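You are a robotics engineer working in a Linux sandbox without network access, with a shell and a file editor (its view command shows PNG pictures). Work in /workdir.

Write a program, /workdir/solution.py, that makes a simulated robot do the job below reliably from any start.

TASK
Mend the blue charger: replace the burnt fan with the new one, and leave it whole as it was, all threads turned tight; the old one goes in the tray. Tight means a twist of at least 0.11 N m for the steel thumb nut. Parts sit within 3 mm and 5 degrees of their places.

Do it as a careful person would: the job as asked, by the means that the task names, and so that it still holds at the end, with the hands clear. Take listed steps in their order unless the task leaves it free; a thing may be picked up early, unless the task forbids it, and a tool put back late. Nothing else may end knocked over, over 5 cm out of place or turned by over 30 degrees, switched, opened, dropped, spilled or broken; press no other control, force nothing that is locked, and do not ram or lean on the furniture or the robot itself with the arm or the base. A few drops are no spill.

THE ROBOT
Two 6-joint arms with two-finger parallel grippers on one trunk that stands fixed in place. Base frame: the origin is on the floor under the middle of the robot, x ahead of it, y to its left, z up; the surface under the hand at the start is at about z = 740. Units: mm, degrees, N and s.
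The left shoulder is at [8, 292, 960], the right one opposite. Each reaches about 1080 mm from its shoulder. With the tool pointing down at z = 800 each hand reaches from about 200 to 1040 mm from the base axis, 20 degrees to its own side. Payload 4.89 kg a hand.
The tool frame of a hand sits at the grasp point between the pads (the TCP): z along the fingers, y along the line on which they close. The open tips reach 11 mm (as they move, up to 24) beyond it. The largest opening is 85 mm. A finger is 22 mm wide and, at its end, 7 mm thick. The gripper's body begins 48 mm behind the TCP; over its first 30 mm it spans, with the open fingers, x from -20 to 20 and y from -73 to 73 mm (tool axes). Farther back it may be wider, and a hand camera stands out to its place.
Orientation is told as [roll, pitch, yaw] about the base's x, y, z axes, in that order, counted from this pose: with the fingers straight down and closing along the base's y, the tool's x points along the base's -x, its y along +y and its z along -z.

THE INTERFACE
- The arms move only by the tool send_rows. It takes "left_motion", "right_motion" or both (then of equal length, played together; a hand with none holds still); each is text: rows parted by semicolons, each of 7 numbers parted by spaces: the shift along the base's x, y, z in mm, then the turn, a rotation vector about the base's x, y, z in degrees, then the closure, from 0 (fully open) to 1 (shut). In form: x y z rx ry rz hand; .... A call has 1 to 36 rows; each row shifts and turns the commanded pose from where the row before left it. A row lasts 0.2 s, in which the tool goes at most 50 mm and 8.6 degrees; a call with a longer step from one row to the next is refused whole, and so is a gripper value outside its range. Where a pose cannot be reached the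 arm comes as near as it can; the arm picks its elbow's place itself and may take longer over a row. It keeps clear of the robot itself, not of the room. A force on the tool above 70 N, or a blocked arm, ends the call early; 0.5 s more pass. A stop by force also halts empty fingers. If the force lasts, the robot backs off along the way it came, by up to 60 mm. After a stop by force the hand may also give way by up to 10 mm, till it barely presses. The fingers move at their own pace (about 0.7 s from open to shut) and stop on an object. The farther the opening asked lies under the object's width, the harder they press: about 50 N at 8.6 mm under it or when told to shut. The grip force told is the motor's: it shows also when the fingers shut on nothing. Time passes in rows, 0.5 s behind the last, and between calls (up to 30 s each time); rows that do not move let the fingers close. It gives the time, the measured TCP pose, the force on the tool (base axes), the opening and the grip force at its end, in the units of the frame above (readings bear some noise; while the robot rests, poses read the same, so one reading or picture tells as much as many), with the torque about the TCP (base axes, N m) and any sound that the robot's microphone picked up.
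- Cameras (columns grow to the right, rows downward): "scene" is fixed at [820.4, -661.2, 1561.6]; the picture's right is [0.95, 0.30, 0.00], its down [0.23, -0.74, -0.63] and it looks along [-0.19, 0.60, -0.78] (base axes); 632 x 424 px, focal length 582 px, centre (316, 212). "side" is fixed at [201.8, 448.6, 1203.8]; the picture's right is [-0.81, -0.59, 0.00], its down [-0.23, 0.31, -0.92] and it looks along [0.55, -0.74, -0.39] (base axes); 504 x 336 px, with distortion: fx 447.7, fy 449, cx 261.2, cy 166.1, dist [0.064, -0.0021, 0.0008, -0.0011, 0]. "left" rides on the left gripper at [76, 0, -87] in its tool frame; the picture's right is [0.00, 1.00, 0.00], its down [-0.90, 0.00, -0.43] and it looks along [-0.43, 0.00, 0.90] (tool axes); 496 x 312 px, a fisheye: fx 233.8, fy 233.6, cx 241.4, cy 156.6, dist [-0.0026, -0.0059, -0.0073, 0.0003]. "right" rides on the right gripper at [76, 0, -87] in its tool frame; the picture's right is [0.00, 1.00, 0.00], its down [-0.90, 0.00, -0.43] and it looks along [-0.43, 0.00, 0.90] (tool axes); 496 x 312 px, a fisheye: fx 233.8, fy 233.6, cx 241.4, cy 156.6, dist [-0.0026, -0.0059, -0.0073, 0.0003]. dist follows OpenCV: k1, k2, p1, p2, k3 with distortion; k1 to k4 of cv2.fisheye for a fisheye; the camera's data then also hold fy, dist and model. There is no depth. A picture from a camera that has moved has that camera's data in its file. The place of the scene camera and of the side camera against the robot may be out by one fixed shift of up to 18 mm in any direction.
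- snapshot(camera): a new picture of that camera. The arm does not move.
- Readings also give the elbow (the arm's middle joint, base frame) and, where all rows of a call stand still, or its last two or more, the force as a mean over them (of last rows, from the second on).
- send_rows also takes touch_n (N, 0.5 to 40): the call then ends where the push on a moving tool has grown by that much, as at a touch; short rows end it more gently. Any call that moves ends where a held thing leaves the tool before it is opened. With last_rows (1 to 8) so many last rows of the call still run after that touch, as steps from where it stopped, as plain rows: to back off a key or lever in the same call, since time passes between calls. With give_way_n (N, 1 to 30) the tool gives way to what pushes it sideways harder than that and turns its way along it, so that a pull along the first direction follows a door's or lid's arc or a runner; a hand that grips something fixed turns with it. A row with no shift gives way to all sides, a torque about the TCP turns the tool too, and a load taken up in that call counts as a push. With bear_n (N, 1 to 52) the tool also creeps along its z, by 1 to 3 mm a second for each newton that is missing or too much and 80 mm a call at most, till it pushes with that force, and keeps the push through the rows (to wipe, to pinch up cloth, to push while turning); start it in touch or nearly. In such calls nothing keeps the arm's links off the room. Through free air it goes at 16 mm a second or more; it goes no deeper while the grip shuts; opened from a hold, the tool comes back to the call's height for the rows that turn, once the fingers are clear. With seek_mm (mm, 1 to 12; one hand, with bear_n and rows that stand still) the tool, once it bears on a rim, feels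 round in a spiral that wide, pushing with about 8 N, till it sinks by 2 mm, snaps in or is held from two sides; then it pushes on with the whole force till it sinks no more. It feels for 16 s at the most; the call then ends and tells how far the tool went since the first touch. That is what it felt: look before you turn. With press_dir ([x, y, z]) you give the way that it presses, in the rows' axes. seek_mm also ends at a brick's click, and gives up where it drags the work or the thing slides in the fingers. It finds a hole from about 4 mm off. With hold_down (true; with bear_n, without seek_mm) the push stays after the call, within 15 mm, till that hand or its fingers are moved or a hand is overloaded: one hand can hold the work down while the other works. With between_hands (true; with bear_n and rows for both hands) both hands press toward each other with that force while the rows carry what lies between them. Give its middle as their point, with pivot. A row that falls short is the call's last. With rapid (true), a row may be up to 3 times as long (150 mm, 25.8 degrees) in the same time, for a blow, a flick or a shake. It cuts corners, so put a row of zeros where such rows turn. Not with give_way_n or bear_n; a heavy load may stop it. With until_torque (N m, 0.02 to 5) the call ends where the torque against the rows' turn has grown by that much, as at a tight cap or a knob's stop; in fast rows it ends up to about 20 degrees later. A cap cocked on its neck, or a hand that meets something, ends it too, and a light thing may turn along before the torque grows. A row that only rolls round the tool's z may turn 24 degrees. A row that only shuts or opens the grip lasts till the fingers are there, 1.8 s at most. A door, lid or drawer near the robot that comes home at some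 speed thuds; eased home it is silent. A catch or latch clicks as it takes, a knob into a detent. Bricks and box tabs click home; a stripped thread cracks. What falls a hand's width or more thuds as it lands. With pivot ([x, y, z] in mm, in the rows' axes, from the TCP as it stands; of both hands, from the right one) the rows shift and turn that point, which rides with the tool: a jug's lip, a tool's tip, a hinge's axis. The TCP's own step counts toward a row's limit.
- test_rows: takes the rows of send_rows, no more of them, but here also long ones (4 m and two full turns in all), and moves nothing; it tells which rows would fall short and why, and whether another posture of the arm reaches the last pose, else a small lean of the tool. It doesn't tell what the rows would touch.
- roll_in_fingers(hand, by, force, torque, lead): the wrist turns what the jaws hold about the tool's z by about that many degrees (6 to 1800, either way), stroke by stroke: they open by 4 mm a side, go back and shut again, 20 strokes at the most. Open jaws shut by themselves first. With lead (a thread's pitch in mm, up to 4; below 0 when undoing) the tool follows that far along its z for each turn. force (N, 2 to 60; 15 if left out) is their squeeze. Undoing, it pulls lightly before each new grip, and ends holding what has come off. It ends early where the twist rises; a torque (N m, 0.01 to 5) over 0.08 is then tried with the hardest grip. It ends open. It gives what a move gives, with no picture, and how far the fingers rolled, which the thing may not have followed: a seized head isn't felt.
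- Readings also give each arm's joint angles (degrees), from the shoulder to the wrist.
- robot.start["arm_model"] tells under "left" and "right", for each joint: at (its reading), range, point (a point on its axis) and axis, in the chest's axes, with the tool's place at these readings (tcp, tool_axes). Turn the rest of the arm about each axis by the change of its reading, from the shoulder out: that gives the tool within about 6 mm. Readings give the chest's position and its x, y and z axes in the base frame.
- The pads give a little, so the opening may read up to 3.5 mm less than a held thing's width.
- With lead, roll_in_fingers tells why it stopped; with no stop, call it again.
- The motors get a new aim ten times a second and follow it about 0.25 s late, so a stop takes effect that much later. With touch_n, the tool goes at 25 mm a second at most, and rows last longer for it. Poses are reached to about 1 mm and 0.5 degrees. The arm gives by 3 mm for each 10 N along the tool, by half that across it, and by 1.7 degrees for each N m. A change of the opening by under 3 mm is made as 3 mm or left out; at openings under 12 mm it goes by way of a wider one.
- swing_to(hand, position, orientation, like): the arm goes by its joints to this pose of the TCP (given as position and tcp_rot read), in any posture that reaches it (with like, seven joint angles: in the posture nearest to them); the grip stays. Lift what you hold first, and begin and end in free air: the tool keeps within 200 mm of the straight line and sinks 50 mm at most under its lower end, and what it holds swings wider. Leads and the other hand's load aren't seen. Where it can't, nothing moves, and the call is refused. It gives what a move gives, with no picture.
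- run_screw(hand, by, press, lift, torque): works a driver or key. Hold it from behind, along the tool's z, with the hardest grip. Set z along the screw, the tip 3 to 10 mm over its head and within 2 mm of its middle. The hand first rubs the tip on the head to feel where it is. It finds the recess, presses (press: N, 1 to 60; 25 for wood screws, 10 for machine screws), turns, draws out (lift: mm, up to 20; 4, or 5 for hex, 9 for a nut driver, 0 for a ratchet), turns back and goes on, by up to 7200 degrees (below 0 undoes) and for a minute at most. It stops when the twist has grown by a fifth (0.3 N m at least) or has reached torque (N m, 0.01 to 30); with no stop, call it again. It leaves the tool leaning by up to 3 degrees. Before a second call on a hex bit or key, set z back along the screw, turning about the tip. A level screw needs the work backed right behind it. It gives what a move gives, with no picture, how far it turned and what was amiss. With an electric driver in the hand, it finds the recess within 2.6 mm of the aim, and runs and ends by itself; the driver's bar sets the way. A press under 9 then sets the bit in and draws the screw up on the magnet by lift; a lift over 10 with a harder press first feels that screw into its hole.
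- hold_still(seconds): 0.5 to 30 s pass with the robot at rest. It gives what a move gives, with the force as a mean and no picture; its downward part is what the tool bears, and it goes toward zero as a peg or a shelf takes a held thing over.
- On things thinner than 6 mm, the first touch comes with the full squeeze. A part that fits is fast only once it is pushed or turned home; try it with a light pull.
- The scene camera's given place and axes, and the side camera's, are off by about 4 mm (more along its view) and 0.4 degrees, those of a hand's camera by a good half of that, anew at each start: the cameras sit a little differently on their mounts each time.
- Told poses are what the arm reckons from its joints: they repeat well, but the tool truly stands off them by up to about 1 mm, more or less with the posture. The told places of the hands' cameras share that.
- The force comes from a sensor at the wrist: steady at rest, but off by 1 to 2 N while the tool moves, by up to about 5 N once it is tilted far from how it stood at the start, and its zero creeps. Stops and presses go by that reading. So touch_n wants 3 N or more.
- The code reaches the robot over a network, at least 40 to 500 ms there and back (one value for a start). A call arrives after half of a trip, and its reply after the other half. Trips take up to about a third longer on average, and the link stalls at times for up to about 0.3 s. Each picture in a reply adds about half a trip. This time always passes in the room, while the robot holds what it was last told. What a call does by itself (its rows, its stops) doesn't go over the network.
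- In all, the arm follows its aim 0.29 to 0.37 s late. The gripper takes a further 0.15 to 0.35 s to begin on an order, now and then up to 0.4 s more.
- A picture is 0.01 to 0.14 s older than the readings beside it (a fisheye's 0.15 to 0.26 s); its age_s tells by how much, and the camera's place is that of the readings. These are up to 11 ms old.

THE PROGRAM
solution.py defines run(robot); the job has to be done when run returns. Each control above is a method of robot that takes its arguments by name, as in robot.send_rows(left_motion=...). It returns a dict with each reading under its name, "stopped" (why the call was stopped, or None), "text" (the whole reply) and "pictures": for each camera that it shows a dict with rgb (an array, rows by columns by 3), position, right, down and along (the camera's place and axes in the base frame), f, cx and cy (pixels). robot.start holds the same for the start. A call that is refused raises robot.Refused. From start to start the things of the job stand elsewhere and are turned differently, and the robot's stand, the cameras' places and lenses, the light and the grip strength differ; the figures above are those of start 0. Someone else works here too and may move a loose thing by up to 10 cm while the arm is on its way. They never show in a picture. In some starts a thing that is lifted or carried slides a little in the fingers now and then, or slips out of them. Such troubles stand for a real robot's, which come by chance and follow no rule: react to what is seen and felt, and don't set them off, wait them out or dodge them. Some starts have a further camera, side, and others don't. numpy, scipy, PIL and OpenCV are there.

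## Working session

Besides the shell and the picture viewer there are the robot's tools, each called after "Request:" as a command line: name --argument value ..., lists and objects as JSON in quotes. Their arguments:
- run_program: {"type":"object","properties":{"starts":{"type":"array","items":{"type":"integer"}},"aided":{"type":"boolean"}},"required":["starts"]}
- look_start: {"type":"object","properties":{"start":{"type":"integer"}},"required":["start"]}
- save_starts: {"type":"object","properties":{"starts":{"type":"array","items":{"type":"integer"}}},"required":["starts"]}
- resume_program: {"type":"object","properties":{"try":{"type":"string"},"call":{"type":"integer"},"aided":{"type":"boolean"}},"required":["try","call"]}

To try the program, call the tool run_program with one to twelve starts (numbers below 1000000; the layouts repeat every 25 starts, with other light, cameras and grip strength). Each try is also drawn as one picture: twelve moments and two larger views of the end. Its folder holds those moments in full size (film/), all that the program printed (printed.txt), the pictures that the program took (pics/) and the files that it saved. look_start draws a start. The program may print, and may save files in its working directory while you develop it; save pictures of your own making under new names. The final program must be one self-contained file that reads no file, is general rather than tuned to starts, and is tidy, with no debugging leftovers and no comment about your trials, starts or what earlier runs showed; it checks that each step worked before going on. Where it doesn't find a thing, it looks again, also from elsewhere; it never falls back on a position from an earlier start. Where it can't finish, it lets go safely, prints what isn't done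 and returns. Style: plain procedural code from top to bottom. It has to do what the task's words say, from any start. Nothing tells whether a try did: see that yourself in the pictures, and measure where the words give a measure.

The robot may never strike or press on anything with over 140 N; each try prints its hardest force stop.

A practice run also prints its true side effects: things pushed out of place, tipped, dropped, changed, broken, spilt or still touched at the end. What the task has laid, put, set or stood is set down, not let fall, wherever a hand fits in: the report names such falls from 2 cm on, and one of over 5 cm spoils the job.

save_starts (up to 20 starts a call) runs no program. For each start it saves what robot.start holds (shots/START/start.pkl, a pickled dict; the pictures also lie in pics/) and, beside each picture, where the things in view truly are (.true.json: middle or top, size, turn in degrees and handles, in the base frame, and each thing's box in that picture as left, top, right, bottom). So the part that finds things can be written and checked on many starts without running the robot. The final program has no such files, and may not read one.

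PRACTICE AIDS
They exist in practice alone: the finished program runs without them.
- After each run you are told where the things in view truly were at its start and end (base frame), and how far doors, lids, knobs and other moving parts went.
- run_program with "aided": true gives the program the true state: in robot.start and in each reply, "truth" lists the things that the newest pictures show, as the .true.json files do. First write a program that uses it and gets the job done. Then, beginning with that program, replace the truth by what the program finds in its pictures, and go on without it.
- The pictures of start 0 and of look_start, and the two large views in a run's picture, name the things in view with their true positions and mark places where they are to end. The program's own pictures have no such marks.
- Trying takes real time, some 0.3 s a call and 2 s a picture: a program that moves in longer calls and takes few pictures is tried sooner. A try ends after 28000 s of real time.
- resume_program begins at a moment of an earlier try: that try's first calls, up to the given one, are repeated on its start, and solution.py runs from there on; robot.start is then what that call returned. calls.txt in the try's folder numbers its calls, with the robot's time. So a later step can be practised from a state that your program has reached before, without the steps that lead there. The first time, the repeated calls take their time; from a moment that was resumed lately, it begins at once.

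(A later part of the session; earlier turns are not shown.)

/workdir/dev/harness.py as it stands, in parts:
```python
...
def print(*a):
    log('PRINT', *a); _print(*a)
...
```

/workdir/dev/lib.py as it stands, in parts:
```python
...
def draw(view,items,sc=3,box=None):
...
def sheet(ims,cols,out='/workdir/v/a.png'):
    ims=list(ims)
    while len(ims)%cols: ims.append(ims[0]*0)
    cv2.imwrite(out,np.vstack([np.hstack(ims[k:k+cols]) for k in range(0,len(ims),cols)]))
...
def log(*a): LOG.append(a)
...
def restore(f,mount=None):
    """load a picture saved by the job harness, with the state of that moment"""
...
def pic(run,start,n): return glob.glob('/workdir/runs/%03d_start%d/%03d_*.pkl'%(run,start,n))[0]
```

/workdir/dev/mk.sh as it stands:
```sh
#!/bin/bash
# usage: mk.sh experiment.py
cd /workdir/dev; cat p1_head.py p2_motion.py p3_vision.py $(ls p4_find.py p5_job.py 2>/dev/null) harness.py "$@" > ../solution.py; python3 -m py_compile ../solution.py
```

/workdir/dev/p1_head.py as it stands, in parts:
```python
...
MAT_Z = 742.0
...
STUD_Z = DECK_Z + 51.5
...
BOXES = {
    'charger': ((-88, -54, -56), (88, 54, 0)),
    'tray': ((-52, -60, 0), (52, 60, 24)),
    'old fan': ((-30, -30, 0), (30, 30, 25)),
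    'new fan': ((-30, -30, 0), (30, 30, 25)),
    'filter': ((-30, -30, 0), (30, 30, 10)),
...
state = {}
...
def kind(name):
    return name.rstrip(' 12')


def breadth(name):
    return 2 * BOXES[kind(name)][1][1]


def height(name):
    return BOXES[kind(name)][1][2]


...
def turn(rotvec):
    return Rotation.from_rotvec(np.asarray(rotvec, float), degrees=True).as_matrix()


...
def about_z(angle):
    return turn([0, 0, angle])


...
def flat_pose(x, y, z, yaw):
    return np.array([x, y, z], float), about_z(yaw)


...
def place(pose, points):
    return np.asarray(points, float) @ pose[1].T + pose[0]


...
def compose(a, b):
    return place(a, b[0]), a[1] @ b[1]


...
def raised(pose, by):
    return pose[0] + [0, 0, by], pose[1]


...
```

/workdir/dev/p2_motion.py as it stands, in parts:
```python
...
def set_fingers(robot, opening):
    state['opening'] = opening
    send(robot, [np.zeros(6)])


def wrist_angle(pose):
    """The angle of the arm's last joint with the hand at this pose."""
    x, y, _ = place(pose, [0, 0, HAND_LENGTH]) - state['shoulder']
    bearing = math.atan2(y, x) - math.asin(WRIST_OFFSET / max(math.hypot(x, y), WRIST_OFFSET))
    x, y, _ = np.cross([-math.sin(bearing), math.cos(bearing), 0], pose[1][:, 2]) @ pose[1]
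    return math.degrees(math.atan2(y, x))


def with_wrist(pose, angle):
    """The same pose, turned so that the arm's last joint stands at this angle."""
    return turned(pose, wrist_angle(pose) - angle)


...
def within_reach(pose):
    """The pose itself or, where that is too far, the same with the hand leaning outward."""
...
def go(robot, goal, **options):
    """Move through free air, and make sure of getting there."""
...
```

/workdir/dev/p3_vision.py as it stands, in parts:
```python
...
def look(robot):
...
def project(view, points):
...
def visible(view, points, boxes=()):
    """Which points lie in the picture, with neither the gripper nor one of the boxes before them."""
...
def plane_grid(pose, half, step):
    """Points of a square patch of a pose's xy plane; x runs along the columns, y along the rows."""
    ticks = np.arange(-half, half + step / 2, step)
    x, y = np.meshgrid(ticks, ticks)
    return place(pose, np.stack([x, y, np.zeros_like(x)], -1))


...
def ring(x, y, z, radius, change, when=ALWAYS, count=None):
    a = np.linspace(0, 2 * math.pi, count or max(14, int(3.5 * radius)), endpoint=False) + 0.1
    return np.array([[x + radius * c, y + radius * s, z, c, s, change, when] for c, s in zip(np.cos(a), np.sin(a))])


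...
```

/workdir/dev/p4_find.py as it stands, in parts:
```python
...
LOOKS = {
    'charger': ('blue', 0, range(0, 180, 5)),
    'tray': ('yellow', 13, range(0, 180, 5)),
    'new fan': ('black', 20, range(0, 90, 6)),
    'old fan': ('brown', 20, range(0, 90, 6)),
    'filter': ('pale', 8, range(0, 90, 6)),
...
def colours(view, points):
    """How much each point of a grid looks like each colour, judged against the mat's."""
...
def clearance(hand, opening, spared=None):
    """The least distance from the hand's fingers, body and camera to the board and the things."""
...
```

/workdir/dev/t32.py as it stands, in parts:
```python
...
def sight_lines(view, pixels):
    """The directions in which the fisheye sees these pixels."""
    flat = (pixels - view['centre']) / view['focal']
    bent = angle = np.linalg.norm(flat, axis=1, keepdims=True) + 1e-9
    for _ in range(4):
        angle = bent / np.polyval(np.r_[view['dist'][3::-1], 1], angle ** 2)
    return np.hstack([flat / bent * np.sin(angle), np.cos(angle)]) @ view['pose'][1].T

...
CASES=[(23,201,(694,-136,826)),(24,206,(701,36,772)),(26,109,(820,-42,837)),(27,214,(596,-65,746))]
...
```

View /workdir/v/a.png

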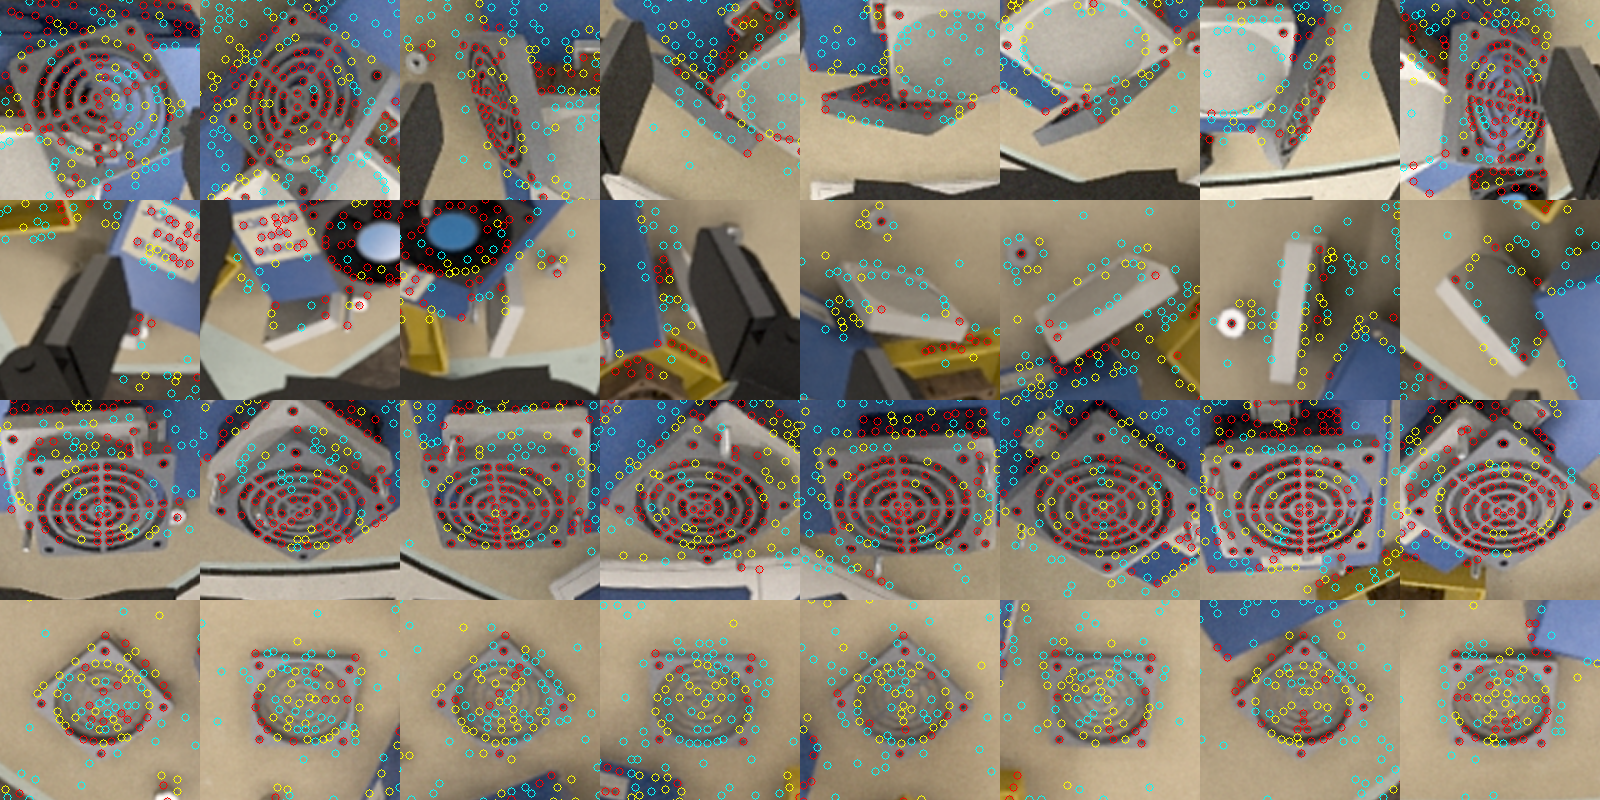

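```bash
cd /workdir/dev; cat > t33.py <<'E'
from lib import *
import time
from t32 import sight_lines, CASES
def dark_spots(view):
    """The directions in which small dark spots are seen."""
    light = cv2.GaussianBlur(np.log(view['rgb'].mean(2) + 30), (0, 0), 0.9)
    rim = np.zeros((9, 9), np.uint8)
    cv2.circle(rim, (4, 4), 4, 1)
    depth = cv2.erode(light, rim) - light
    rows, cols = np.nonzero((light == cv2.erode(light, np.ones((5, 5)))) & (depth > 0.045))
    middles = []
    for row, col in zip(rows, cols):
        weight = np.maximum(0, light[row, col] + 0.7 * depth[row, col] - cv2.getRectSubPix(light, (7, 7), (float(col), float(row))))
        middles.append([col - 3 + weight.sum(0) @ np.arange(7) / weight.sum(), row - 3 + weight.sum(1) @ np.arange(7) / weight.sum()])
    px=np.array(middles).reshape(-1,2)
    lines = sight_lines(view, px)
    ok=visible(view, view['pose'][0] + 150 * lines)
    view['px']=px[ok]
    return lines[ok]
def crossings(a, b, la, lb):
    """The points at which lines of sight of two views meet, in the space over the table."""
    base = b['pose'][0] - a['pose'][0]
    normal = np.cross(la[:, None], lb[None])
    square = np.sum(normal ** 2, -1) + 1e-9
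    far = np.sum(np.cross(base, lb)[None] * normal, -1) / square
    points = a['pose'][0] + far[..., None] * la[:, None] + normal * (normal @ base / square / 2)[..., None]
    return points[(np.abs(normal @ base) < 1.3 * np.sqrt(square)) & (far>50)&(far<380) & (points[..., 2] > MAT_Z - 2) & (points[..., 2] < STUD_Z + 40)]
def squares(points):
    gaps = np.linalg.norm(points[:, None] - points, axis=-1)
    side, diagonal = np.abs(gaps - 50) < 2.2, np.abs(gaps - 70.7) < 2.5
    for i, j in zip(*np.nonzero(np.triu(diagonal))):
        for k in np.nonzero(side[i] & side[j])[0]:
            yield points[i], points[k], points[j]
if __name__=='__main__':
    ims=[]
    for r,s,spot in CASES:
        V=[restore(pic(r,s,n)) for n in range(1,9)]
        L=[dark_spots(v) for v in V]
        print([len(l) for l in L])
        for n,v in enumerate(V):
            u=project(v,np.array(spot,float)).astype(int); u=np.clip(u,50,[446,262])
            im=draw(v,[],2)
            for p in v['px']: cv2.circle(im,tuple(int(x) for x in (p+0.5)*2),4,(0,0,255),1)
            ims.append(im[2*u[1]-100:2*u[1]+100,2*u[0]-100:2*u[0]+100])
            P=crossings(V[n-1],v,L[n-1],L[n])
            S=list(squares(P))
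            print('  ',n,len(P),len(S),[np.round((a+c)/2,1).tolist() for a,b,c in S if np.linalg.norm((a+c)/2-spot)<10][:4])
    sheet(ims,8)
E
python3 t33.py
```

```text
[57, 84, 42, 59, 76, 58, 39, 70]
   0 64 9 [[697.0, -137.4, 827.8], [697.0, -137.4, 827.8]]
   1 55 10 [[695.0, -132.0, 823.7]]
   2 27 1 []
   3 16 1 []
   4 32 6 []
   5 36 2 []
   6 20 1 []
   7 24 1 []
[53, 35, 38, 34, 38, 49, 46, 40]
   0 25 6 []
   1 23 9 []
   2 18 4 []
   3 15 4 []
   4 9 0 []
   5 19 0 []
   6 28 0 []
   7 20 1 []
[83, 92, 79, 66, 84, 68, 60, 80]
   0 70 7 []
   1 68 12 []
   2 70 3 [[819.1, -42.2, 841.9]]
   3 62 11 [[819.1, -42.4, 841.8], [819.1, -42.4, 841.8], [819.4, -42.4, 841.9], [819.4, -42.4, 841.9]]
   4 78 18 [[819.3, -42.4, 842.0], [819.3, -42.4, 842.0], [819.1, -42.5, 842.2], [819.1, -42.5, 842.2]]
   5 51 12 [[817.3, -44.9, 829.6], [819.5, -42.2, 841.9], [819.5, -42.2, 841.9], [819.4, -42.2, 841.9]]
   6 52 8 [[819.4, -42.2, 841.9], [819.4, -42.2, 841.9], [819.6, -42.4, 842.1], [819.6, -42.4, 842.1]]
   7 62 13 [[819.5, -42.2, 842.1], [818.9, -42.5, 839.6]]
[31, 33, 40, 39, 70, 43, 36, 56]
   0 23 4 [[596.4, -64.8, 751.5], [596.4, -64.8, 751.5], [596.4, -64.9, 751.4], [596.4, -64.9, 751.4]]
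   1 9 4 [[596.0, -65.2, 750.7], [596.0, -65.2, 750.7], [596.0, -65.2, 750.5], [596.0, -65.2, 750.5]]
   2 9 4 [[596.1, -65.2, 750.7], [596.1, -65.2, 750.7], [596.0, -65.0, 750.9], [596.0, -65.0, 750.9]]
   3 10 4 [[595.7, -65.0, 751.2], [595.7, -65.0, 751.2], [595.7, -64.8, 751.2], [595.7, -64.8, 751.2]]
   4 9 4 [[596.0, -64.6, 750.6], [596.0, -64.6, 750.6], [595.8, -65.0, 751.0], [595.8, -65.0, 751.0]]
   5 21 4 [[595.7, -65.1, 751.1], [595.7, -65.1, 751.1], [595.8, -65.1, 751.0], [595.8, -65.1, 751.0]]
   6 21 12 [[595.7, -64.4, 750.0], [595.7, -64.4, 750.0], [595.7, -64.6, 749.8], [595.7, -64.6, 749.8]]
   7 28 9 [[596.1, -64.8, 750.7], [596.1, -64.8, 750.7], [595.8, -64.9, 750.2], [595.8, -64.9, 750.2]]
```

View /workdir/v/a.png

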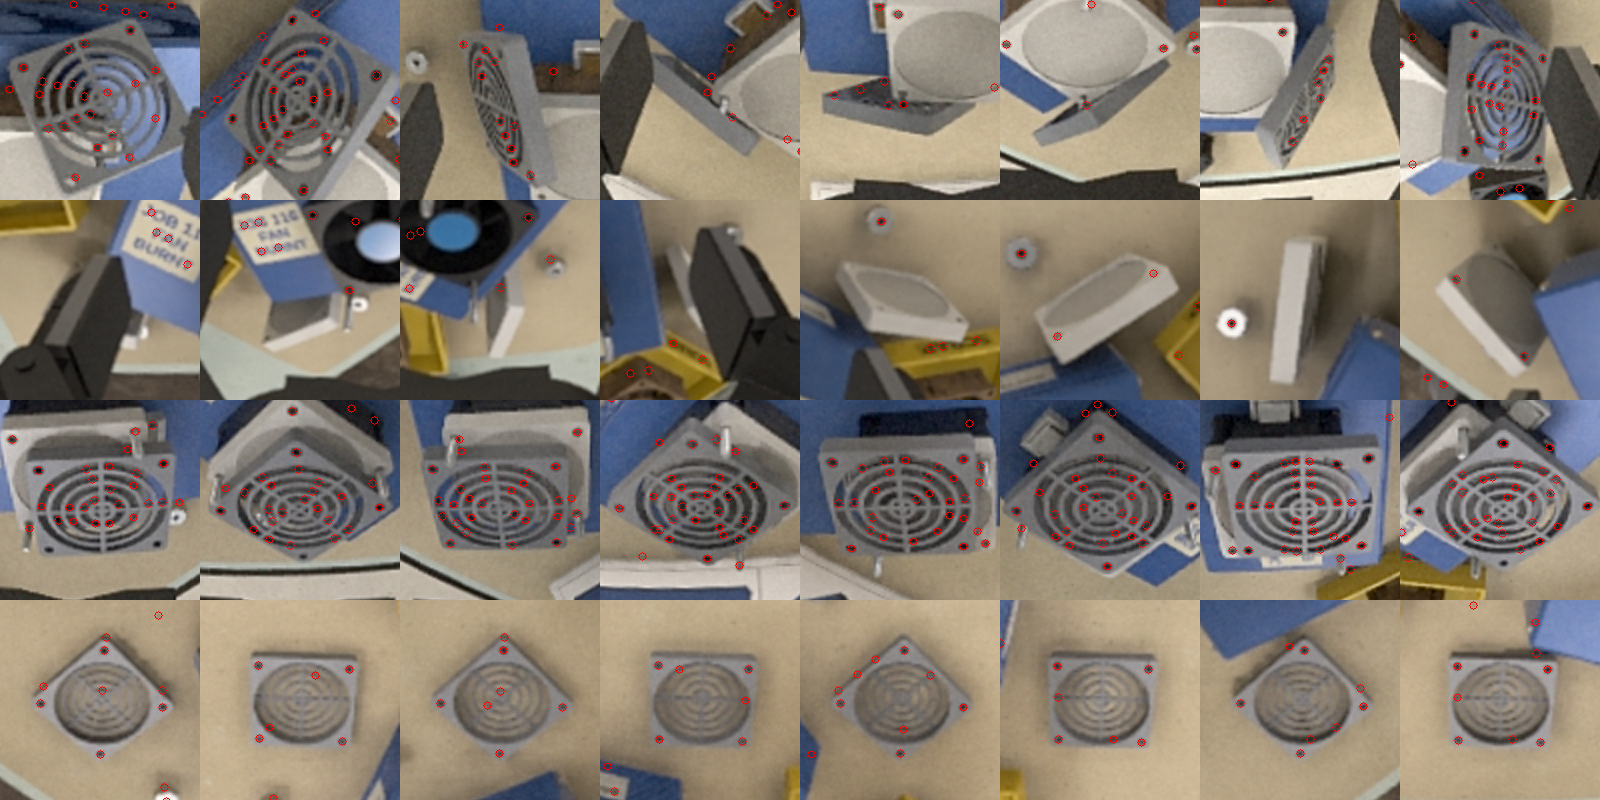

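```bash
cd /workdir/dev; python3 - <<'E'
s=open('t33.py').read()
s=s.replace("""    rim = np.zeros((9, 9), np.uint8)
    cv2.circle(rim, (4, 4), 4, 1)
    depth = cv2.erode(light, rim) - light
""","""    rims = [cv2.circle(np.zeros((9, 9), np.uint8), (4, 4), radius, 1) for radius in (2, 3, 4)]
    depth = np.max([cv2.erode(light, rim) for rim in rims], 0) - light
""").replace("depth > 0.045","depth > 0.03")
open('t33.py','w').write(s)
E
python3 t33.py
```

```text
[126, 150, 118, 132, 157, 120, 96, 158]
   0 174 116 [[696.4, -134.1, 824.7], [697.0, -137.4, 827.8], [697.0, -137.4, 827.8]]
   1 131 111 [[689.6, -141.8, 830.1], [695.0, -132.0, 823.7], [697.6, -130.6, 824.7], [689.1, -130.5, 828.7]]
   2 84 24 []
   3 68 4 []
   4 84 11 []
   5 83 9 []
   6 68 2 []
   7 86 11 []
[107, 76, 75, 81, 77, 97, 77, 63]
   0 38 6 []
   1 102 19 []
   2 51 5 []
   3 43 5 []
   4 26 1 []
   5 39 0 []
   6 53 0 []
   7 46 4 []
[165, 202, 144, 138, 165, 158, 169, 175]
   0 214 138 [[823.3, -43.3, 841.1], [821.0, -41.6, 845.2]]
   1 170 58 [[818.6, -36.2, 840.5]]
   2 176 54 [[823.5, -47.3, 835.4], [825.9, -45.9, 839.1], [820.4, -46.2, 840.5], [820.4, -46.2, 840.5]]
   3 159 57 [[819.1, -42.4, 841.8], [819.1, -42.4, 841.8], [819.1, -42.4, 841.8], [819.4, -42.4, 841.9]]
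   4 205 198 [[817.5, -44.7, 829.9], [819.3, -42.4, 842.0], [819.3, -42.4, 842.0], [819.5, -46.1, 833.6]]
   5 171 152 [[817.3, -44.9, 829.6], [819.5, -42.2, 841.9], [819.5, -42.2, 841.9], [819.5, -42.2, 841.9]]
   6 199 226 [[813.2, -43.8, 830.7], [819.4, -42.2, 841.9], [819.4, -42.2, 841.9], [812.5, -47.6, 833.7]]
   7 219 154 [[819.5, -42.2, 842.1], [819.5, -42.2, 842.1], [819.5, -42.2, 842.1], [819.5, -42.2, 842.1]]
[85, 95, 132, 131, 158, 108, 86, 130]
   0 52 5 [[596.4, -64.8, 751.4], [596.4, -64.8, 751.4], [596.4, -64.9, 751.4], [596.4, -64.9, 751.4]]
   1 33 4 [[596.0, -65.2, 750.7], [596.0, -65.2, 750.7], [596.0, -65.2, 750.5], [596.0, -65.2, 750.5]]
   2 45 5 [[596.1, -65.2, 750.7], [596.1, -65.2, 750.7], [596.0, -65.0, 750.9], [596.0, -65.0, 750.9]]
   3 61 6 [[595.7, -65.0, 751.2], [595.7, -65.0, 751.2], [595.7, -64.8, 751.2], [595.7, -64.8, 751.2]]
   4 57 5 [[596.0, -64.6, 750.6], [596.0, -64.6, 750.6], [595.8, -65.0, 751.0], [595.8, -65.0, 751.0]]
   5 68 12 [[595.7, -65.1, 751.1], [595.7, -65.1, 751.1], [595.8, -65.1, 751.0], [595.8, -65.1, 751.0]]
   6 55 19 [[595.7, -64.4, 749.9], [595.7, -64.4, 749.9], [595.7, -64.6, 749.8], [595.7, -64.6, 749.8]]
   7 76 12 [[598.9, -61.6, 746.7], [596.1, -64.8, 750.8], [596.1, -64.8, 750.8], [595.8, -64.9, 750.2]]
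```

View /workdir/v/a.png

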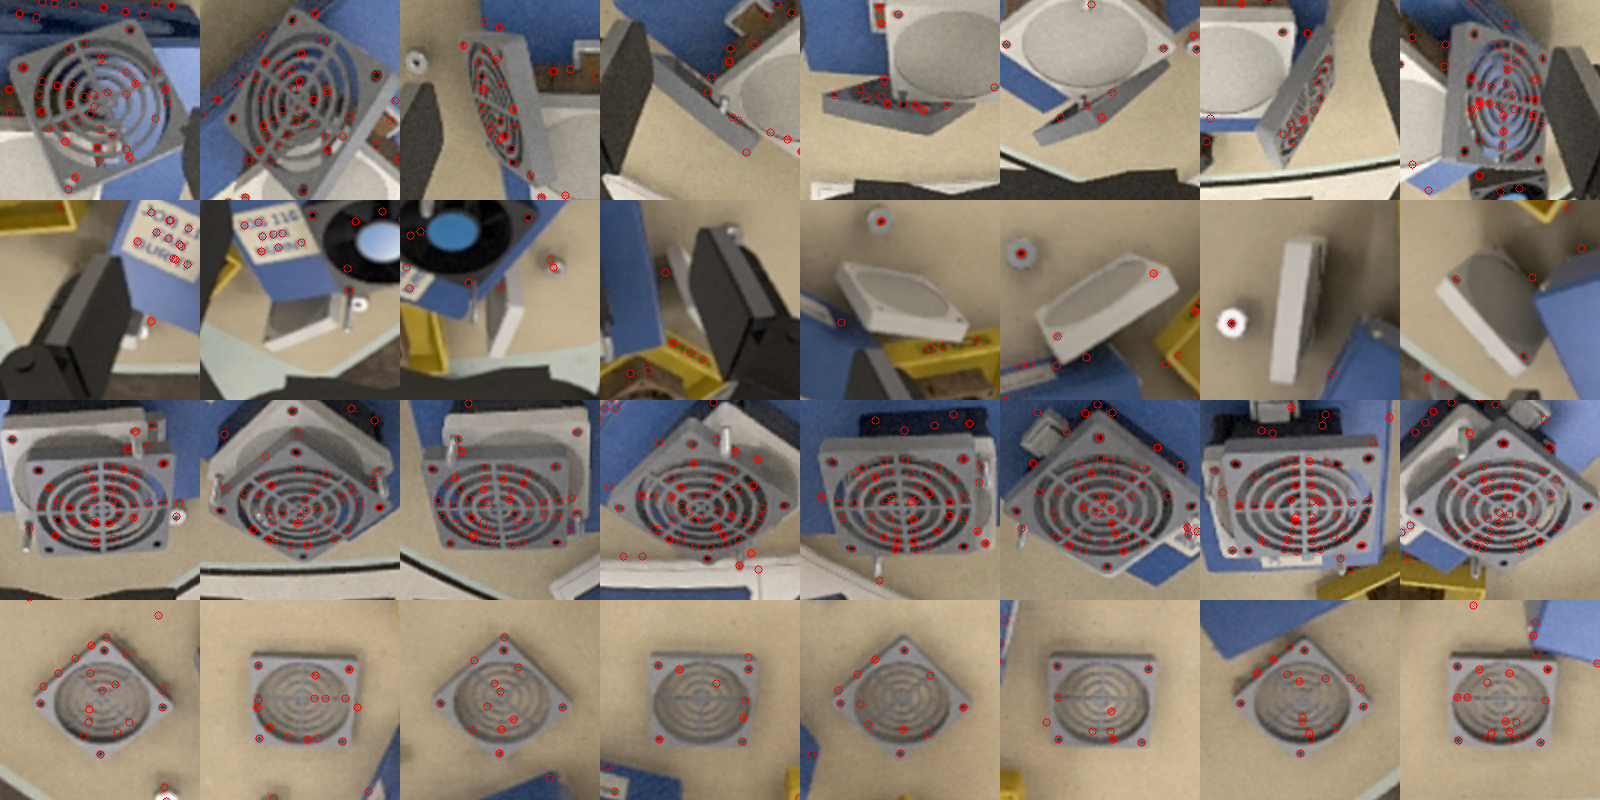

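```bash
cd /workdir/dev; cat > e11.py <<'E'
def body(robot,key):
    spot=(701,36)
    set_fingers(robot,85)
    for R in (70,140):
      side=math.copysign(1,state['wrist'])
      for wrist in side*np.arange(157.5,-160,-45):
        hand=compose(with_wrist(flat_pose(*spot,890,0),wrist),flat_pose(-R,0,0,0))
        while clearance(within_reach(hand),85)<20: hand=raised(hand,10)
        log('station',hand,wrist_angle(hand))
        go(robot,hand)
        look(robot)
E
python3 mkres.py e11.py 19:206:44
```

```text
19:206:44 -> try 019_start206 call 248
```

Request:
resume_program --try "019_start206" --call 248

```text
start 206: the program ran to its end; ended at 539 s after 33 calls; force stops 0; side effects: none; picture: runs/030_start206/film.png
truly, at the start (base frame, mm): blue charger middle [723.0, -79.0, 795.0], turned -124.0 degrees; new fan middle [900.0, -73.0, 754.0], turned 110.0 degrees; white dust filter middle [723.0, -79.0, 828.0], turned -124.0 degrees; grey finger guard middle [723.0, -79.0, 837.0], turned -124.0 degrees; steel thumb nut middle [717.0, -44.0, 848.0], turned -124.0 degrees; steel thumb nut middle [730.0, -114.0, 848.0], turned -124.0 degrees; burnt fan middle [721.0, -83.0, 810.0], turned -124.0 degrees; tray top [809.0, 90.0, 746.0], turned -90.0 degrees; brown return box right front ear middle [706.0, 300.0, 741.0], turned to -0.0 degrees (shut 90.0, open 0.0); silver finned converter middle [794.0, 211.0, 752.0], turned 3.0 degrees
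truly, at the end (base frame, mm): blue charger middle [723.0, -79.0, 795.0], turned -124.0 degrees; new fan middle [721.0, -83.0, 810.0], turned -125.0 degrees; white dust filter middle [701.0, 36.0, 772.0], turned 165.0 degrees; grey finger guard middle [773.0, -242.0, 746.0], turned -105.0 degrees; steel thumb nut middle [807.0, -156.0, 749.0], turned -14.0 degrees; steel thumb nut middle [661.0, 27.0, 749.0], turned 171.0 degrees; burnt fan middle [810.0, 90.0, 758.0], turned -90.0 degrees; tray top [809.0, 90.0, 746.0], turned -90.0 degrees; tray middle [809.0, 90.0, 754.0], turned -90.0 degrees; silver finned converter middle [794.0, 211.0, 752.0], turned 3.0 degrees; fan leaflet middle [1061.0, -88.0, 874.0], turned -88.0 degrees; brown return box right back ear middle [843.0, 300.0, 741.0], turned to 0.0 degrees (shut 90.0, open 0.0); brown return box right side middle [776.0, 300.0, 741.0], turned to 0.0 degrees (shut 90.0, open 0.0); brown return box right lid wing middle [909.0, 310.0, 741.0], turned to 0.0 degrees (shut 90.0, open 0.0); brown return box right front ear middle [706.0, 300.0, 741.0], turned to -0.0 degrees (shut 90.0, open 0.0); brown return box back wall middle [844.0, 400.0, 741.0], turned to 0.0 degrees (shut 90.0, open 0.0)
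truly, parts that move: brown return box right front ear turns from 90 (shut) to 0 (open) degrees: -0 at the start, -0 to -0 on the way, -0 at the end; brown return box inner wall turns from 90 (shut) to 0 (open) degrees: 0 at the start, 0 to 0 on the way, 0 at the end; brown return box wall top turns from 90 (shut) to 0 (open) degrees: -0 at the start, -0 to -0 on the way, -0 at the end; brown return box left front ear turns from 90 (shut) to 0 (open) degrees: -0 at the start, -0 to -0 on the way, -0 at the end; brown return box front wall turns from 90 (shut) to 0 (open) degrees: -0 at the start, -0 to -0 on the way, -0 at the end; brown return box right side turns from 90 (shut) to 0 (open) degrees: 0 at the start, 0 to 0 on the way, 0 at the end; brown return box right back ear turns from 90 (shut) to 0 (open) degrees: 0 at the start, 0 to 0 on the way, 0 at the end; brown return box right lid wing turns from 90 (shut) to 0 (open) degrees: 0 at the start, 0 to 0 on the way, 0 at the end
```

```bash
cd /workdir/dev; cat ../runs/030_start206/log.txt; python3 - <<'E'
s=open('t33.py').read()
s=s.replace("in (2, 3, 4)]","in (3, 4)]").replace("(light == cv2.erode(light, np.ones((5, 5)))) & (depth > 0.03)","(depth == cv2.dilate(depth, np.ones((5, 5)))) & (depth > 0.04)")
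s=s.replace("for r,s,spot in CASES:","for r,s,spot,k in [c+(0,) for c in CASES[:3:2]]+[(30,206,(701,36,772),0),(30,206,(701,36,772),8)]:").replace("pic(r,s,n)","pic(r,s,n+k)")
open('t33.py','w').write(s)
E
python3 t33.py
```

```text
 498s c0 p0 station (770.9 39.9 890.0 | -176.8) -159.33
 502s c2 p1 station (753.2 -10.7 890.0 | 138.2) -117.14
 505s c4 p2 station (704.9 -33.9 890.0 | 93.2) -72.48
 507s c6 p3 station (654.3 -16.2 890.0 | 48.2) -24.67
 510s c8 p4 station (631.1 32.1 890.0 | 3.2) 24.65
 512s c10 p5 station (648.8 82.7 890.0 | -41.8) 72.40
 515s c12 p6 station (697.1 105.9 890.0 | -86.8) 117.08
 517s c14 p7 station (747.7 88.2 890.0 | -131.8) 159.32
 520s c16 p8 station (794.3 140.3 890.0 | -131.8) 160.88
 522s c18 p9 station (693.2 175.8 890.0 | -86.8) 121.27
 524s c20 p10 station (596.7 129.3 890.0 | -41.8) 77.50
 526s c22 p11 station (561.2 28.2 890.0 | 3.2) 27.20
 529s c24 p12 station (607.7 -68.3 890.0 | 48.2) -27.28
 531s c26 p13 station (708.8 -103.8 890.0 | 93.2) -77.83
 534s c28 p14 station (805.3 -57.3 890.0 | 138.2) -121.48
 536s c30 p15 station (840.8 43.8 890.0 | -176.8) -160.90
[89, 110, 79, 81, 115, 76, 60, 101]
   0 143 77 [[696.4, -134.1, 824.7], [697.0, -137.4, 827.8], [697.0, -137.4, 827.8]]
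   1 96 38 [[694.9, -132.0, 823.6]]
   2 63 11 []
   3 42 1 []
   4 57 10 []
   5 56 5 []
   6 32 2 []
   7 53 1 []
[128, 143, 104, 102, 123, 113, 102, 132]
   0 136 49 []
   1 142 48 [[819.6, -42.3, 834.8], [821.8, -39.2, 838.7], [818.6, -36.2, 840.5]]
   2 138 38 [[818.5, -34.6, 838.2], [823.5, -47.4, 835.3], [825.9, -45.9, 839.1], [823.9, -40.8, 842.3]]
   3 107 19 [[819.1, -42.4, 841.9], [819.1, -42.4, 841.9], [819.4, -42.4, 841.9], [819.4, -42.4, 841.9]]
   4 143 87 [[818.9, -41.4, 832.6], [819.3, -42.4, 842.0], [819.3, -42.4, 842.0], [819.8, -41.3, 833.8]]
   5 126 52 [[817.3, -44.8, 829.4], [819.5, -42.2, 841.9], [819.5, -42.2, 841.9], [822.2, -50.8, 838.8]]
   6 133 83 [[819.4, -42.2, 841.9], [819.4, -42.2, 841.9], [819.4, -46.6, 839.3], [819.3, -39.9, 839.5]]
   7 138 73 [[819.5, -42.3, 842.1], [819.5, -42.3, 842.1], [819.5, -42.3, 842.1], [825.1, -41.8, 840.6]]
[76, 61, 56, 67, 77, 63, 57, 50]
   0 39 5 []
   1 57 1 []
   2 36 1 []
   3 14 0 []
   4 33 1 []
   5 48 2 []
   6 23 0 []
   7 25 4 []
[41, 39, 61, 55, 66, 45, 83, 65]
   0 23 7 []
   1 15 0 []
   2 15 0 []
   3 17 0 []
   4 21 0 []
   5 28 0 []
   6 19 0 []
   7 22 0 []
```

View /workdir/v/a.png

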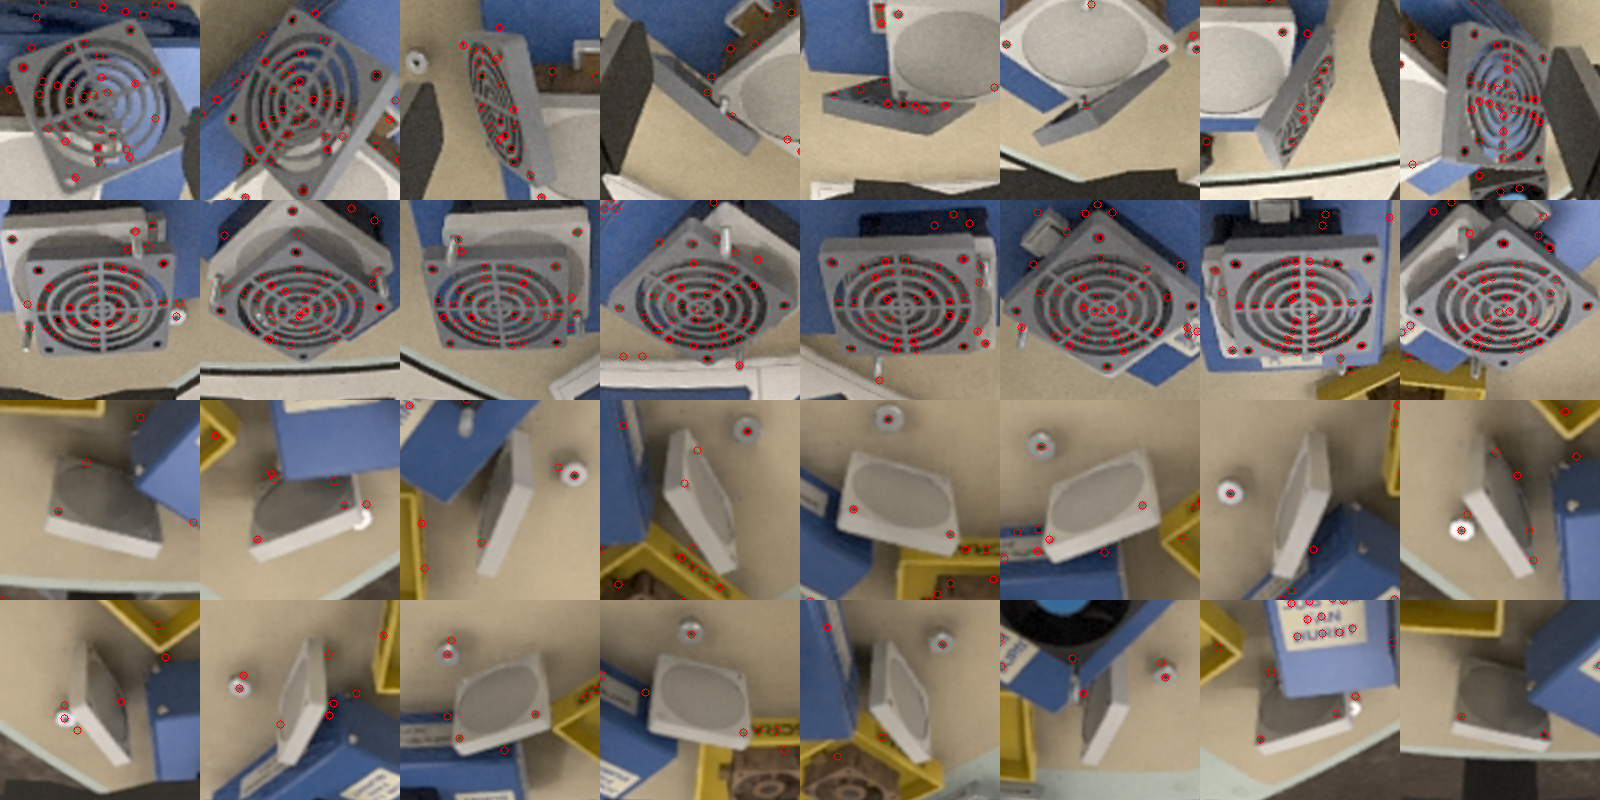

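```bash
cd /workdir/dev; cat > t34.py <<'E'
from lib import *
import time, itertools
def pieces(name):
    """The corners of the convex pieces that a part is made of."""
    if kind(name) != 'nut':
        return [np.array(list(itertools.product(*zip(*BOXES[name]))), float)]
    return [np.vstack([ring(0, 0, z, radius, 0, count=16)[:, :3] for z in ends]) for radius, ends in ((4, (0, 6)), (8, (6, 14)))]
def standing(name, spot, axes):
    """The pose in which a part, turned so, stands on the mat with its middle over a spot."""
    corners = np.vstack(pieces(name)) @ axes.T
    return np.r_[spot[:2] - axes[:2, 2] * height(name) / 2, MAT_Z - corners[:, 2].min()], axes
def outline_match(views, name, spot, turns, half, step):
    best=[]
    for axes in turns:
        pose = standing(name, spot, axes)
        level = flat_pose(*place(pose, [0, 0, height(name) / 2]), 0)
        key=round(level[0][2])
        points = plane_grid(level, half, step)
        total=weight=0
        for view in views:
            if key not in view.setdefault('cache',{}):
                seen=visible(view, points).astype(np.float32)
                view['cache'][key]=(colours(view, points)[LOOKS[kind(name)][0]].astype(np.float32)*seen,seen)
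            like,seen=view['cache'][key]
            eye = view['pose'][0]
            size=int(breadth(name)*1.2/step)
            inside = np.zeros((2*size+1,)*2, np.float32)
            for corners in pieces(name):
                rays = place(pose, corners) - eye
                shadow = (eye + rays * (level[0][2] - eye[2]) / rays[:, 2:] - level[0])[:, :2] / step + size
                cv2.fillConvexPoly(inside, cv2.convexHull(np.round(16 * shadow).astype(np.int32)), 1, shift=4)
            around = cv2.dilate(inside, np.ones((7, 7))) - inside
            total = total + cv2.filter2D(like, -1, inside / inside.sum() - around / around.sum(), borderType=cv2.BORDER_CONSTANT)
        total/=len(views)
        cell = np.unravel_index(total.argmax(), total.shape)
        best.append((float(total[cell]), standing(name, points[cell], axes)))
    for v in views: v.pop('cache')
    return best
def turns_for(name):
    if kind(name)=='nut': return [np.eye(3), turn([180,0,0])]+[about_z(a)@turn([0,90,0]) for a in range(0,360,10)]
    return [about_z(a) for a in range(0,90,6)]+[about_z(a)@turn([0,90,0]) for a in range(0,180,6)]
if __name__=='__main__':
  for r,s,k,name,spot in [(28,203,0,'nut',(645,-222)),(29,212,0,'nut',(694,-33)),(30,206,0,'nut',(664,24)),(30,206,8,'nut',(664,24)),(23,201,0,'nut',(550,-90)),(27,214,0,'nut',(570,-143)),(30,206,0,'filter',(690,40)),(30,206,8,'filter',(690,40)),(24,206,0,'filter',(690,40)),(27,214,0,'guard',(590,-60))]:
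    V=[restore(pic(r,s,n+k)) for n in range(1,9)]
    t=time.time()
    B=outline_match(V,name,np.array(spot,float),turns_for(name),*((36,0.6) if name=='nut' else (120,2)))
    o=np.argsort([-b[0] for b in B])
    print(r,s,name,'%.1fs'%(time.time()-t),[(i,round(B[i][0],2)) for i in o[:5]],'up %.2f flip %.2f'%(B[0][0],B[1][0]),place(B[o[0]][1],[0,0,height(name)/2]))
E
python3 t34.py
```

```text
28 203 nut 1.0s [(np.int64(1), 0.77), (np.int64(0), 0.7), (np.int64(6), 0.67), (np.int64(33), 0.67), (np.int64(7), 0.67)] up 0.70 flip 0.77 [ 648.  -225.6  749. ]
29 212 nut 1.0s [(np.int64(11), 0.71), (np.int64(12), 0.7), (np.int64(10), 0.68), (np.int64(36), 0.67), (np.int64(23), 0.67)] up 0.63 flip 0.60 [697.6  -30.6  749.96]
30 206 nut 1.0s [(np.int64(0), 0.56), (np.int64(26), 0.45), (np.int64(25), 0.44), (np.int64(27), 0.44), (np.int64(24), 0.44)] up 0.56 flip 0.28 [659.8  27.  749. ]
30 206 nut 1.0s [(np.int64(0), 0.44), (np.int64(33), 0.37), (np.int64(35), 0.37), (np.int64(34), 0.37), (np.int64(36), 0.37)] up 0.44 flip 0.23 [659.8  26.4 749. ]
23 201 nut 1.0s [(np.int64(0), 0.46), (np.int64(17), 0.4), (np.int64(22), 0.4), (np.int64(18), 0.39), (np.int64(23), 0.39)] up 0.46 flip 0.26 [546.4 -90.  749. ]
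27 214 nut 1.0s [(np.int64(0), 0.63), (np.int64(24), 0.52), (np.int64(25), 0.52), (np.int64(26), 0.52), (np.int64(23), 0.52)] up 0.63 flip 0.32 [ 572.4 -146.   749. ]
30 206 filter 1.1s [(np.int64(42), 0.54), (np.int64(43), 0.54), (np.int64(41), 0.48), (np.int64(44), 0.47), (np.int64(15), 0.39)] up 0.19 flip 0.19 [700.  34. 772.]
30 206 filter 1.1s [(np.int64(42), 0.44), (np.int64(43), 0.43), (np.int64(41), 0.39), (np.int64(44), 0.38), (np.int64(40), 0.34)] up 0.17 flip 0.17 [700.  34. 772.]
24 206 filter 1.1s [(np.int64(42), 0.36), (np.int64(43), 0.36), (np.int64(44), 0.32), (np.int64(41), 0.31), (np.int64(39), 0.29)] up 0.15 flip 0.14 [700.  34. 772.]
27 214 guard 1.1s [(np.int64(14), 0.77), (np.int64(0), 0.75), (np.int64(13), 0.69), (np.int64(1), 0.69), (np.int64(12), 0.61)] up 0.75 flip 0.69 [596. -66. 746.]
```

```bash
cd /workdir/dev; cat > e11.py <<'E'
SPOTS={'19:203:55':(648,-225),'19:212:55':(697,-31)}
def body(robot,key):
    spot=SPOTS[key]
    set_fingers(robot,85)
    for R,z in ((70,890),(0,830),(35,820)):
      side=math.copysign(1,state['wrist'])
      hands=[compose(with_wrist(flat_pose(*spot,z,0),wrist),flat_pose(-R,0,0,0)) for wrist in side*np.arange(157.5,-160,-45)]
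      while min(clearance(within_reach(hand),85) for hand in hands)<20: hands=[raised(hand,10) for hand in hands]
      for hand in hands:
        log('station',hand,wrist_angle(hand))
        go(robot,hand)
        look(robot)
E
python3 mkres.py e11.py 19:203:55 19:212:55
```

```text
19:203:55 -> try 019_start203 call 289
19:212:55 -> try 019_start212 call 296
```

Request:
resume_program --try "019_start203" --call 289

```text
start 203: the program ran to its end; ended at 690 s after 49 calls; force stops 0; side effects: none; picture: runs/031_start203/film.png
truly, at the start (base frame, mm): blue charger middle [738.0, -36.0, 795.0], turned -63.0 degrees; new fan middle [802.0, -218.0, 754.0], turned -68.0 degrees; white dust filter middle [738.0, -36.0, 828.0], turned -63.0 degrees; grey finger guard middle [738.0, -36.0, 837.0], turned -63.0 degrees; steel thumb nut middle [704.0, -25.0, 848.0], turned -63.0 degrees; steel thumb nut middle [771.0, -47.0, 848.0], turned -63.0 degrees; burnt fan middle [740.0, -40.0, 810.0], turned -63.0 degrees; tray top [810.0, 140.0, 746.0], turned -90.0 degrees; silver finned converter middle [794.0, 260.0, 752.0], turned 3.0 degrees; brown return box right front ear middle [707.0, 350.0, 741.0], turned to -0.0 degrees (shut 90.0, open 0.0); tray middle [810.0, 140.0, 754.0], turned -90.0 degrees; brown return box right side middle [776.0, 349.0, 741.0], turned to 0.0 degrees (shut 90.0, open 0.0); brown return box right back ear middle [843.0, 350.0, 741.0], turned to 0.0 degrees (shut 90.0, open 0.0); brown return box inner wall middle [663.0, 450.0, 741.0], turned to 0.0 degrees (shut 90.0, open 0.0); brown return box wall top middle [685.0, 450.0, 741.0], turned to -0.0 degrees (shut 90.0, open 0.0); brown return box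 front wall middle [708.0, 450.0, 741.0], turned to -0.0 degrees (shut 90.0, open 0.0)
truly, at the end (base frame, mm): blue charger middle [738.0, -36.0, 795.0], turned -63.0 degrees; new fan middle [740.0, -41.0, 810.0], turned -63.0 degrees; white dust filter middle [737.0, -37.0, 828.0], turned -63.0 degrees; grey finger guard middle [737.0, -37.0, 837.0], turned -63.0 degrees; steel thumb nut middle [649.0, -225.0, 749.0], turned 42.0 degrees; steel thumb nut middle [670.0, 98.0, 749.0], turned -149.0 degrees; burnt fan middle [807.0, 139.0, 758.0], turned -90.0 degrees; tray top [809.0, 140.0, 746.0], turned -90.0 degrees; tray middle [809.0, 140.0, 754.0], turned -90.0 degrees; brown return box inner wall middle [663.0, 450.0, 741.0], turned to 0.0 degrees (shut 90.0, open 0.0); brown return box wall top middle [685.0, 450.0, 741.0], turned to -0.0 degrees (shut 90.0, open 0.0); brown return box front wall middle [708.0, 450.0, 741.0], turned to -0.0 degrees (shut 90.0, open 0.0); brown return box left front ear middle [707.0, 550.0, 741.0], turned to -0.0 degrees (shut 90.0, open 0.0); fan leaflet middle [1086.0, -28.0, 874.0], turned -105.0 degrees; brown return box right front ear middle [707.0, 350.0, 741.0], turned to -0.0 degrees (shut 90.0, open 0.0)
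truly, parts that move: brown return box right front ear turns from 90 (shut) to 0 (open) degrees: -0 at the start, -0 to -0 on the way, -0 at the end; brown return box right side turns from 90 (shut) to 0 (open) degrees: 0 at the start, 0 to 0 on the way, 0 at the end; brown return box right back ear turns from 90 (shut) to 0 (open) degrees: 0 at the start, 0 to 0 on the way, 0 at the end; brown return box inner wall turns from 90 (shut) to 0 (open) degrees: 0 at the start, 0 to 0 on the way, 0 at the end; brown return box wall top turns from 90 (shut) to 0 (open) degrees: -0 at the start, -0 to -0 on the way, -0 at the end; brown return box front wall turns from 90 (shut) to 0 (open) degrees: -0 at the start, -0 to -0 on the way, -0 at the end; brown return box left front ear turns from 90 (shut) to 0 (open) degrees: -0 at the start, -0 to -0 on the way, -0 at the end
```

Request:
resume_program --try "019_start212" --call 296

```text
start 212: the program ran to its end; ended at 651 s after 49 calls; force stops 0; side effects: none; picture: runs/032_start212/film.png
truly, at the start (base frame, mm): blue charger middle [823.0, -130.0, 795.0], turned -93.0 degrees; new fan middle [636.0, 13.0, 754.0], turned 82.0 degrees; white dust filter middle [823.0, -130.0, 828.0], turned -93.0 degrees; grey finger guard middle [823.0, -130.0, 837.0], turned -93.0 degrees; steel thumb nut middle [799.0, -103.0, 848.0], turned -93.0 degrees; steel thumb nut middle [846.0, -156.0, 848.0], turned -93.0 degrees; burnt fan middle [822.0, -134.0, 810.0], turned -93.0 degrees; tray top [760.0, 140.0, 746.0], turned -90.0 degrees; silver finned converter middle [744.0, 260.0, 752.0], turned 3.0 degrees; brown return box right front ear middle [657.0, 350.0, 741.0], turned to -0.0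 degrees (shut 90.0, open 0.0); tray middle [760.0, 140.0, 754.0], turned -90.0 degrees; brown return box right side middle [726.0, 349.0, 741.0], turned to 0.0 degrees (shut 90.0, open 0.0); brown return box right back ear middle [793.0, 350.0, 741.0], turned to 0.0 degrees (shut 90.0, open 0.0); brown return box inner wall middle [613.0, 450.0, 741.0], turned to 0.0 degrees (shut 90.0, open 0.0); brown return box wall top middle [635.0, 450.0, 741.0], turned to -0.0 degrees (shut 90.0, open 0.0); brown return box front wall middle [658.0, 450.0, 741.0], turned to -0.0 degrees (shut 90.0, open 0.0)
truly, at the end (base frame, mm): blue charger middle [823.0, -130.0, 795.0], turned -93.0 degrees; new fan middle [823.0, -134.0, 810.0], turned -93.0 degrees; white dust filter middle [823.0, -130.0, 828.0], turned -93.0 degrees; grey finger guard middle [823.0, -130.0, 837.0], turned -93.0 degrees; steel thumb nut middle [697.0, -30.0, 750.0], turned -178.0 degrees; steel thumb nut middle [707.0, -200.0, 749.0], turned 47.0 degrees; burnt fan middle [760.0, 140.0, 758.0], turned -90.0 degrees; tray top [759.0, 140.0, 746.0], turned -90.0 degrees; tray middle [759.0, 140.0, 754.0], turned -90.0 degrees; silver finned converter middle [744.0, 260.0, 752.0], turned 3.0 degrees; fan leaflet middle [1048.0, -3.0, 874.0], turned -89.0 degrees; brown return box inner wall middle [613.0, 450.0, 741.0], turned to 0.0 degrees (shut 90.0, open 0.0); brown return box wall top middle [635.0, 450.0, 741.0], turned to -0.0 degrees (shut 90.0, open 0.0); brown return box right side middle [726.0, 349.0, 741.0], turned to 0.0 degrees (shut 90.0, open 0.0); brown return box right back ear middle [793.0, 350.0, 741.0], turned to 0.0 degrees (shut 90.0, open 0.0); brown return box front wall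 middle [658.0, 450.0, 741.0], turned to -0.0 degrees (shut 90.0, open 0.0)
truly, parts that move: brown return box right front ear turns from 90 (shut) to 0 (open) degrees: -0 at the start, -0 to -0 on the way, -0 at the end; brown return box right side turns from 90 (shut) to 0 (open) degrees: 0 at the start, 0 to 0 on the way, 0 at the end; brown return box right back ear turns from 90 (shut) to 0 (open) degrees: 0 at the start, 0 to 0 on the way, 0 at the end; brown return box inner wall turns from 90 (shut) to 0 (open) degrees: 0 at the start, 0 to 0 on the way, 0 at the end; brown return box wall top turns from 90 (shut) to 0 (open) degrees: -0 at the start, -0 to -0 on the way, -0 at the end; brown return box front wall turns from 90 (shut) to 0 (open) degrees: -0 at the start, -0 to -0 on the way, -0 at the end; brown return box left front ear turns from 90 (shut) to 0 (open) degrees: -0 at the start, -0 to -0 on the way, -0 at the end
```

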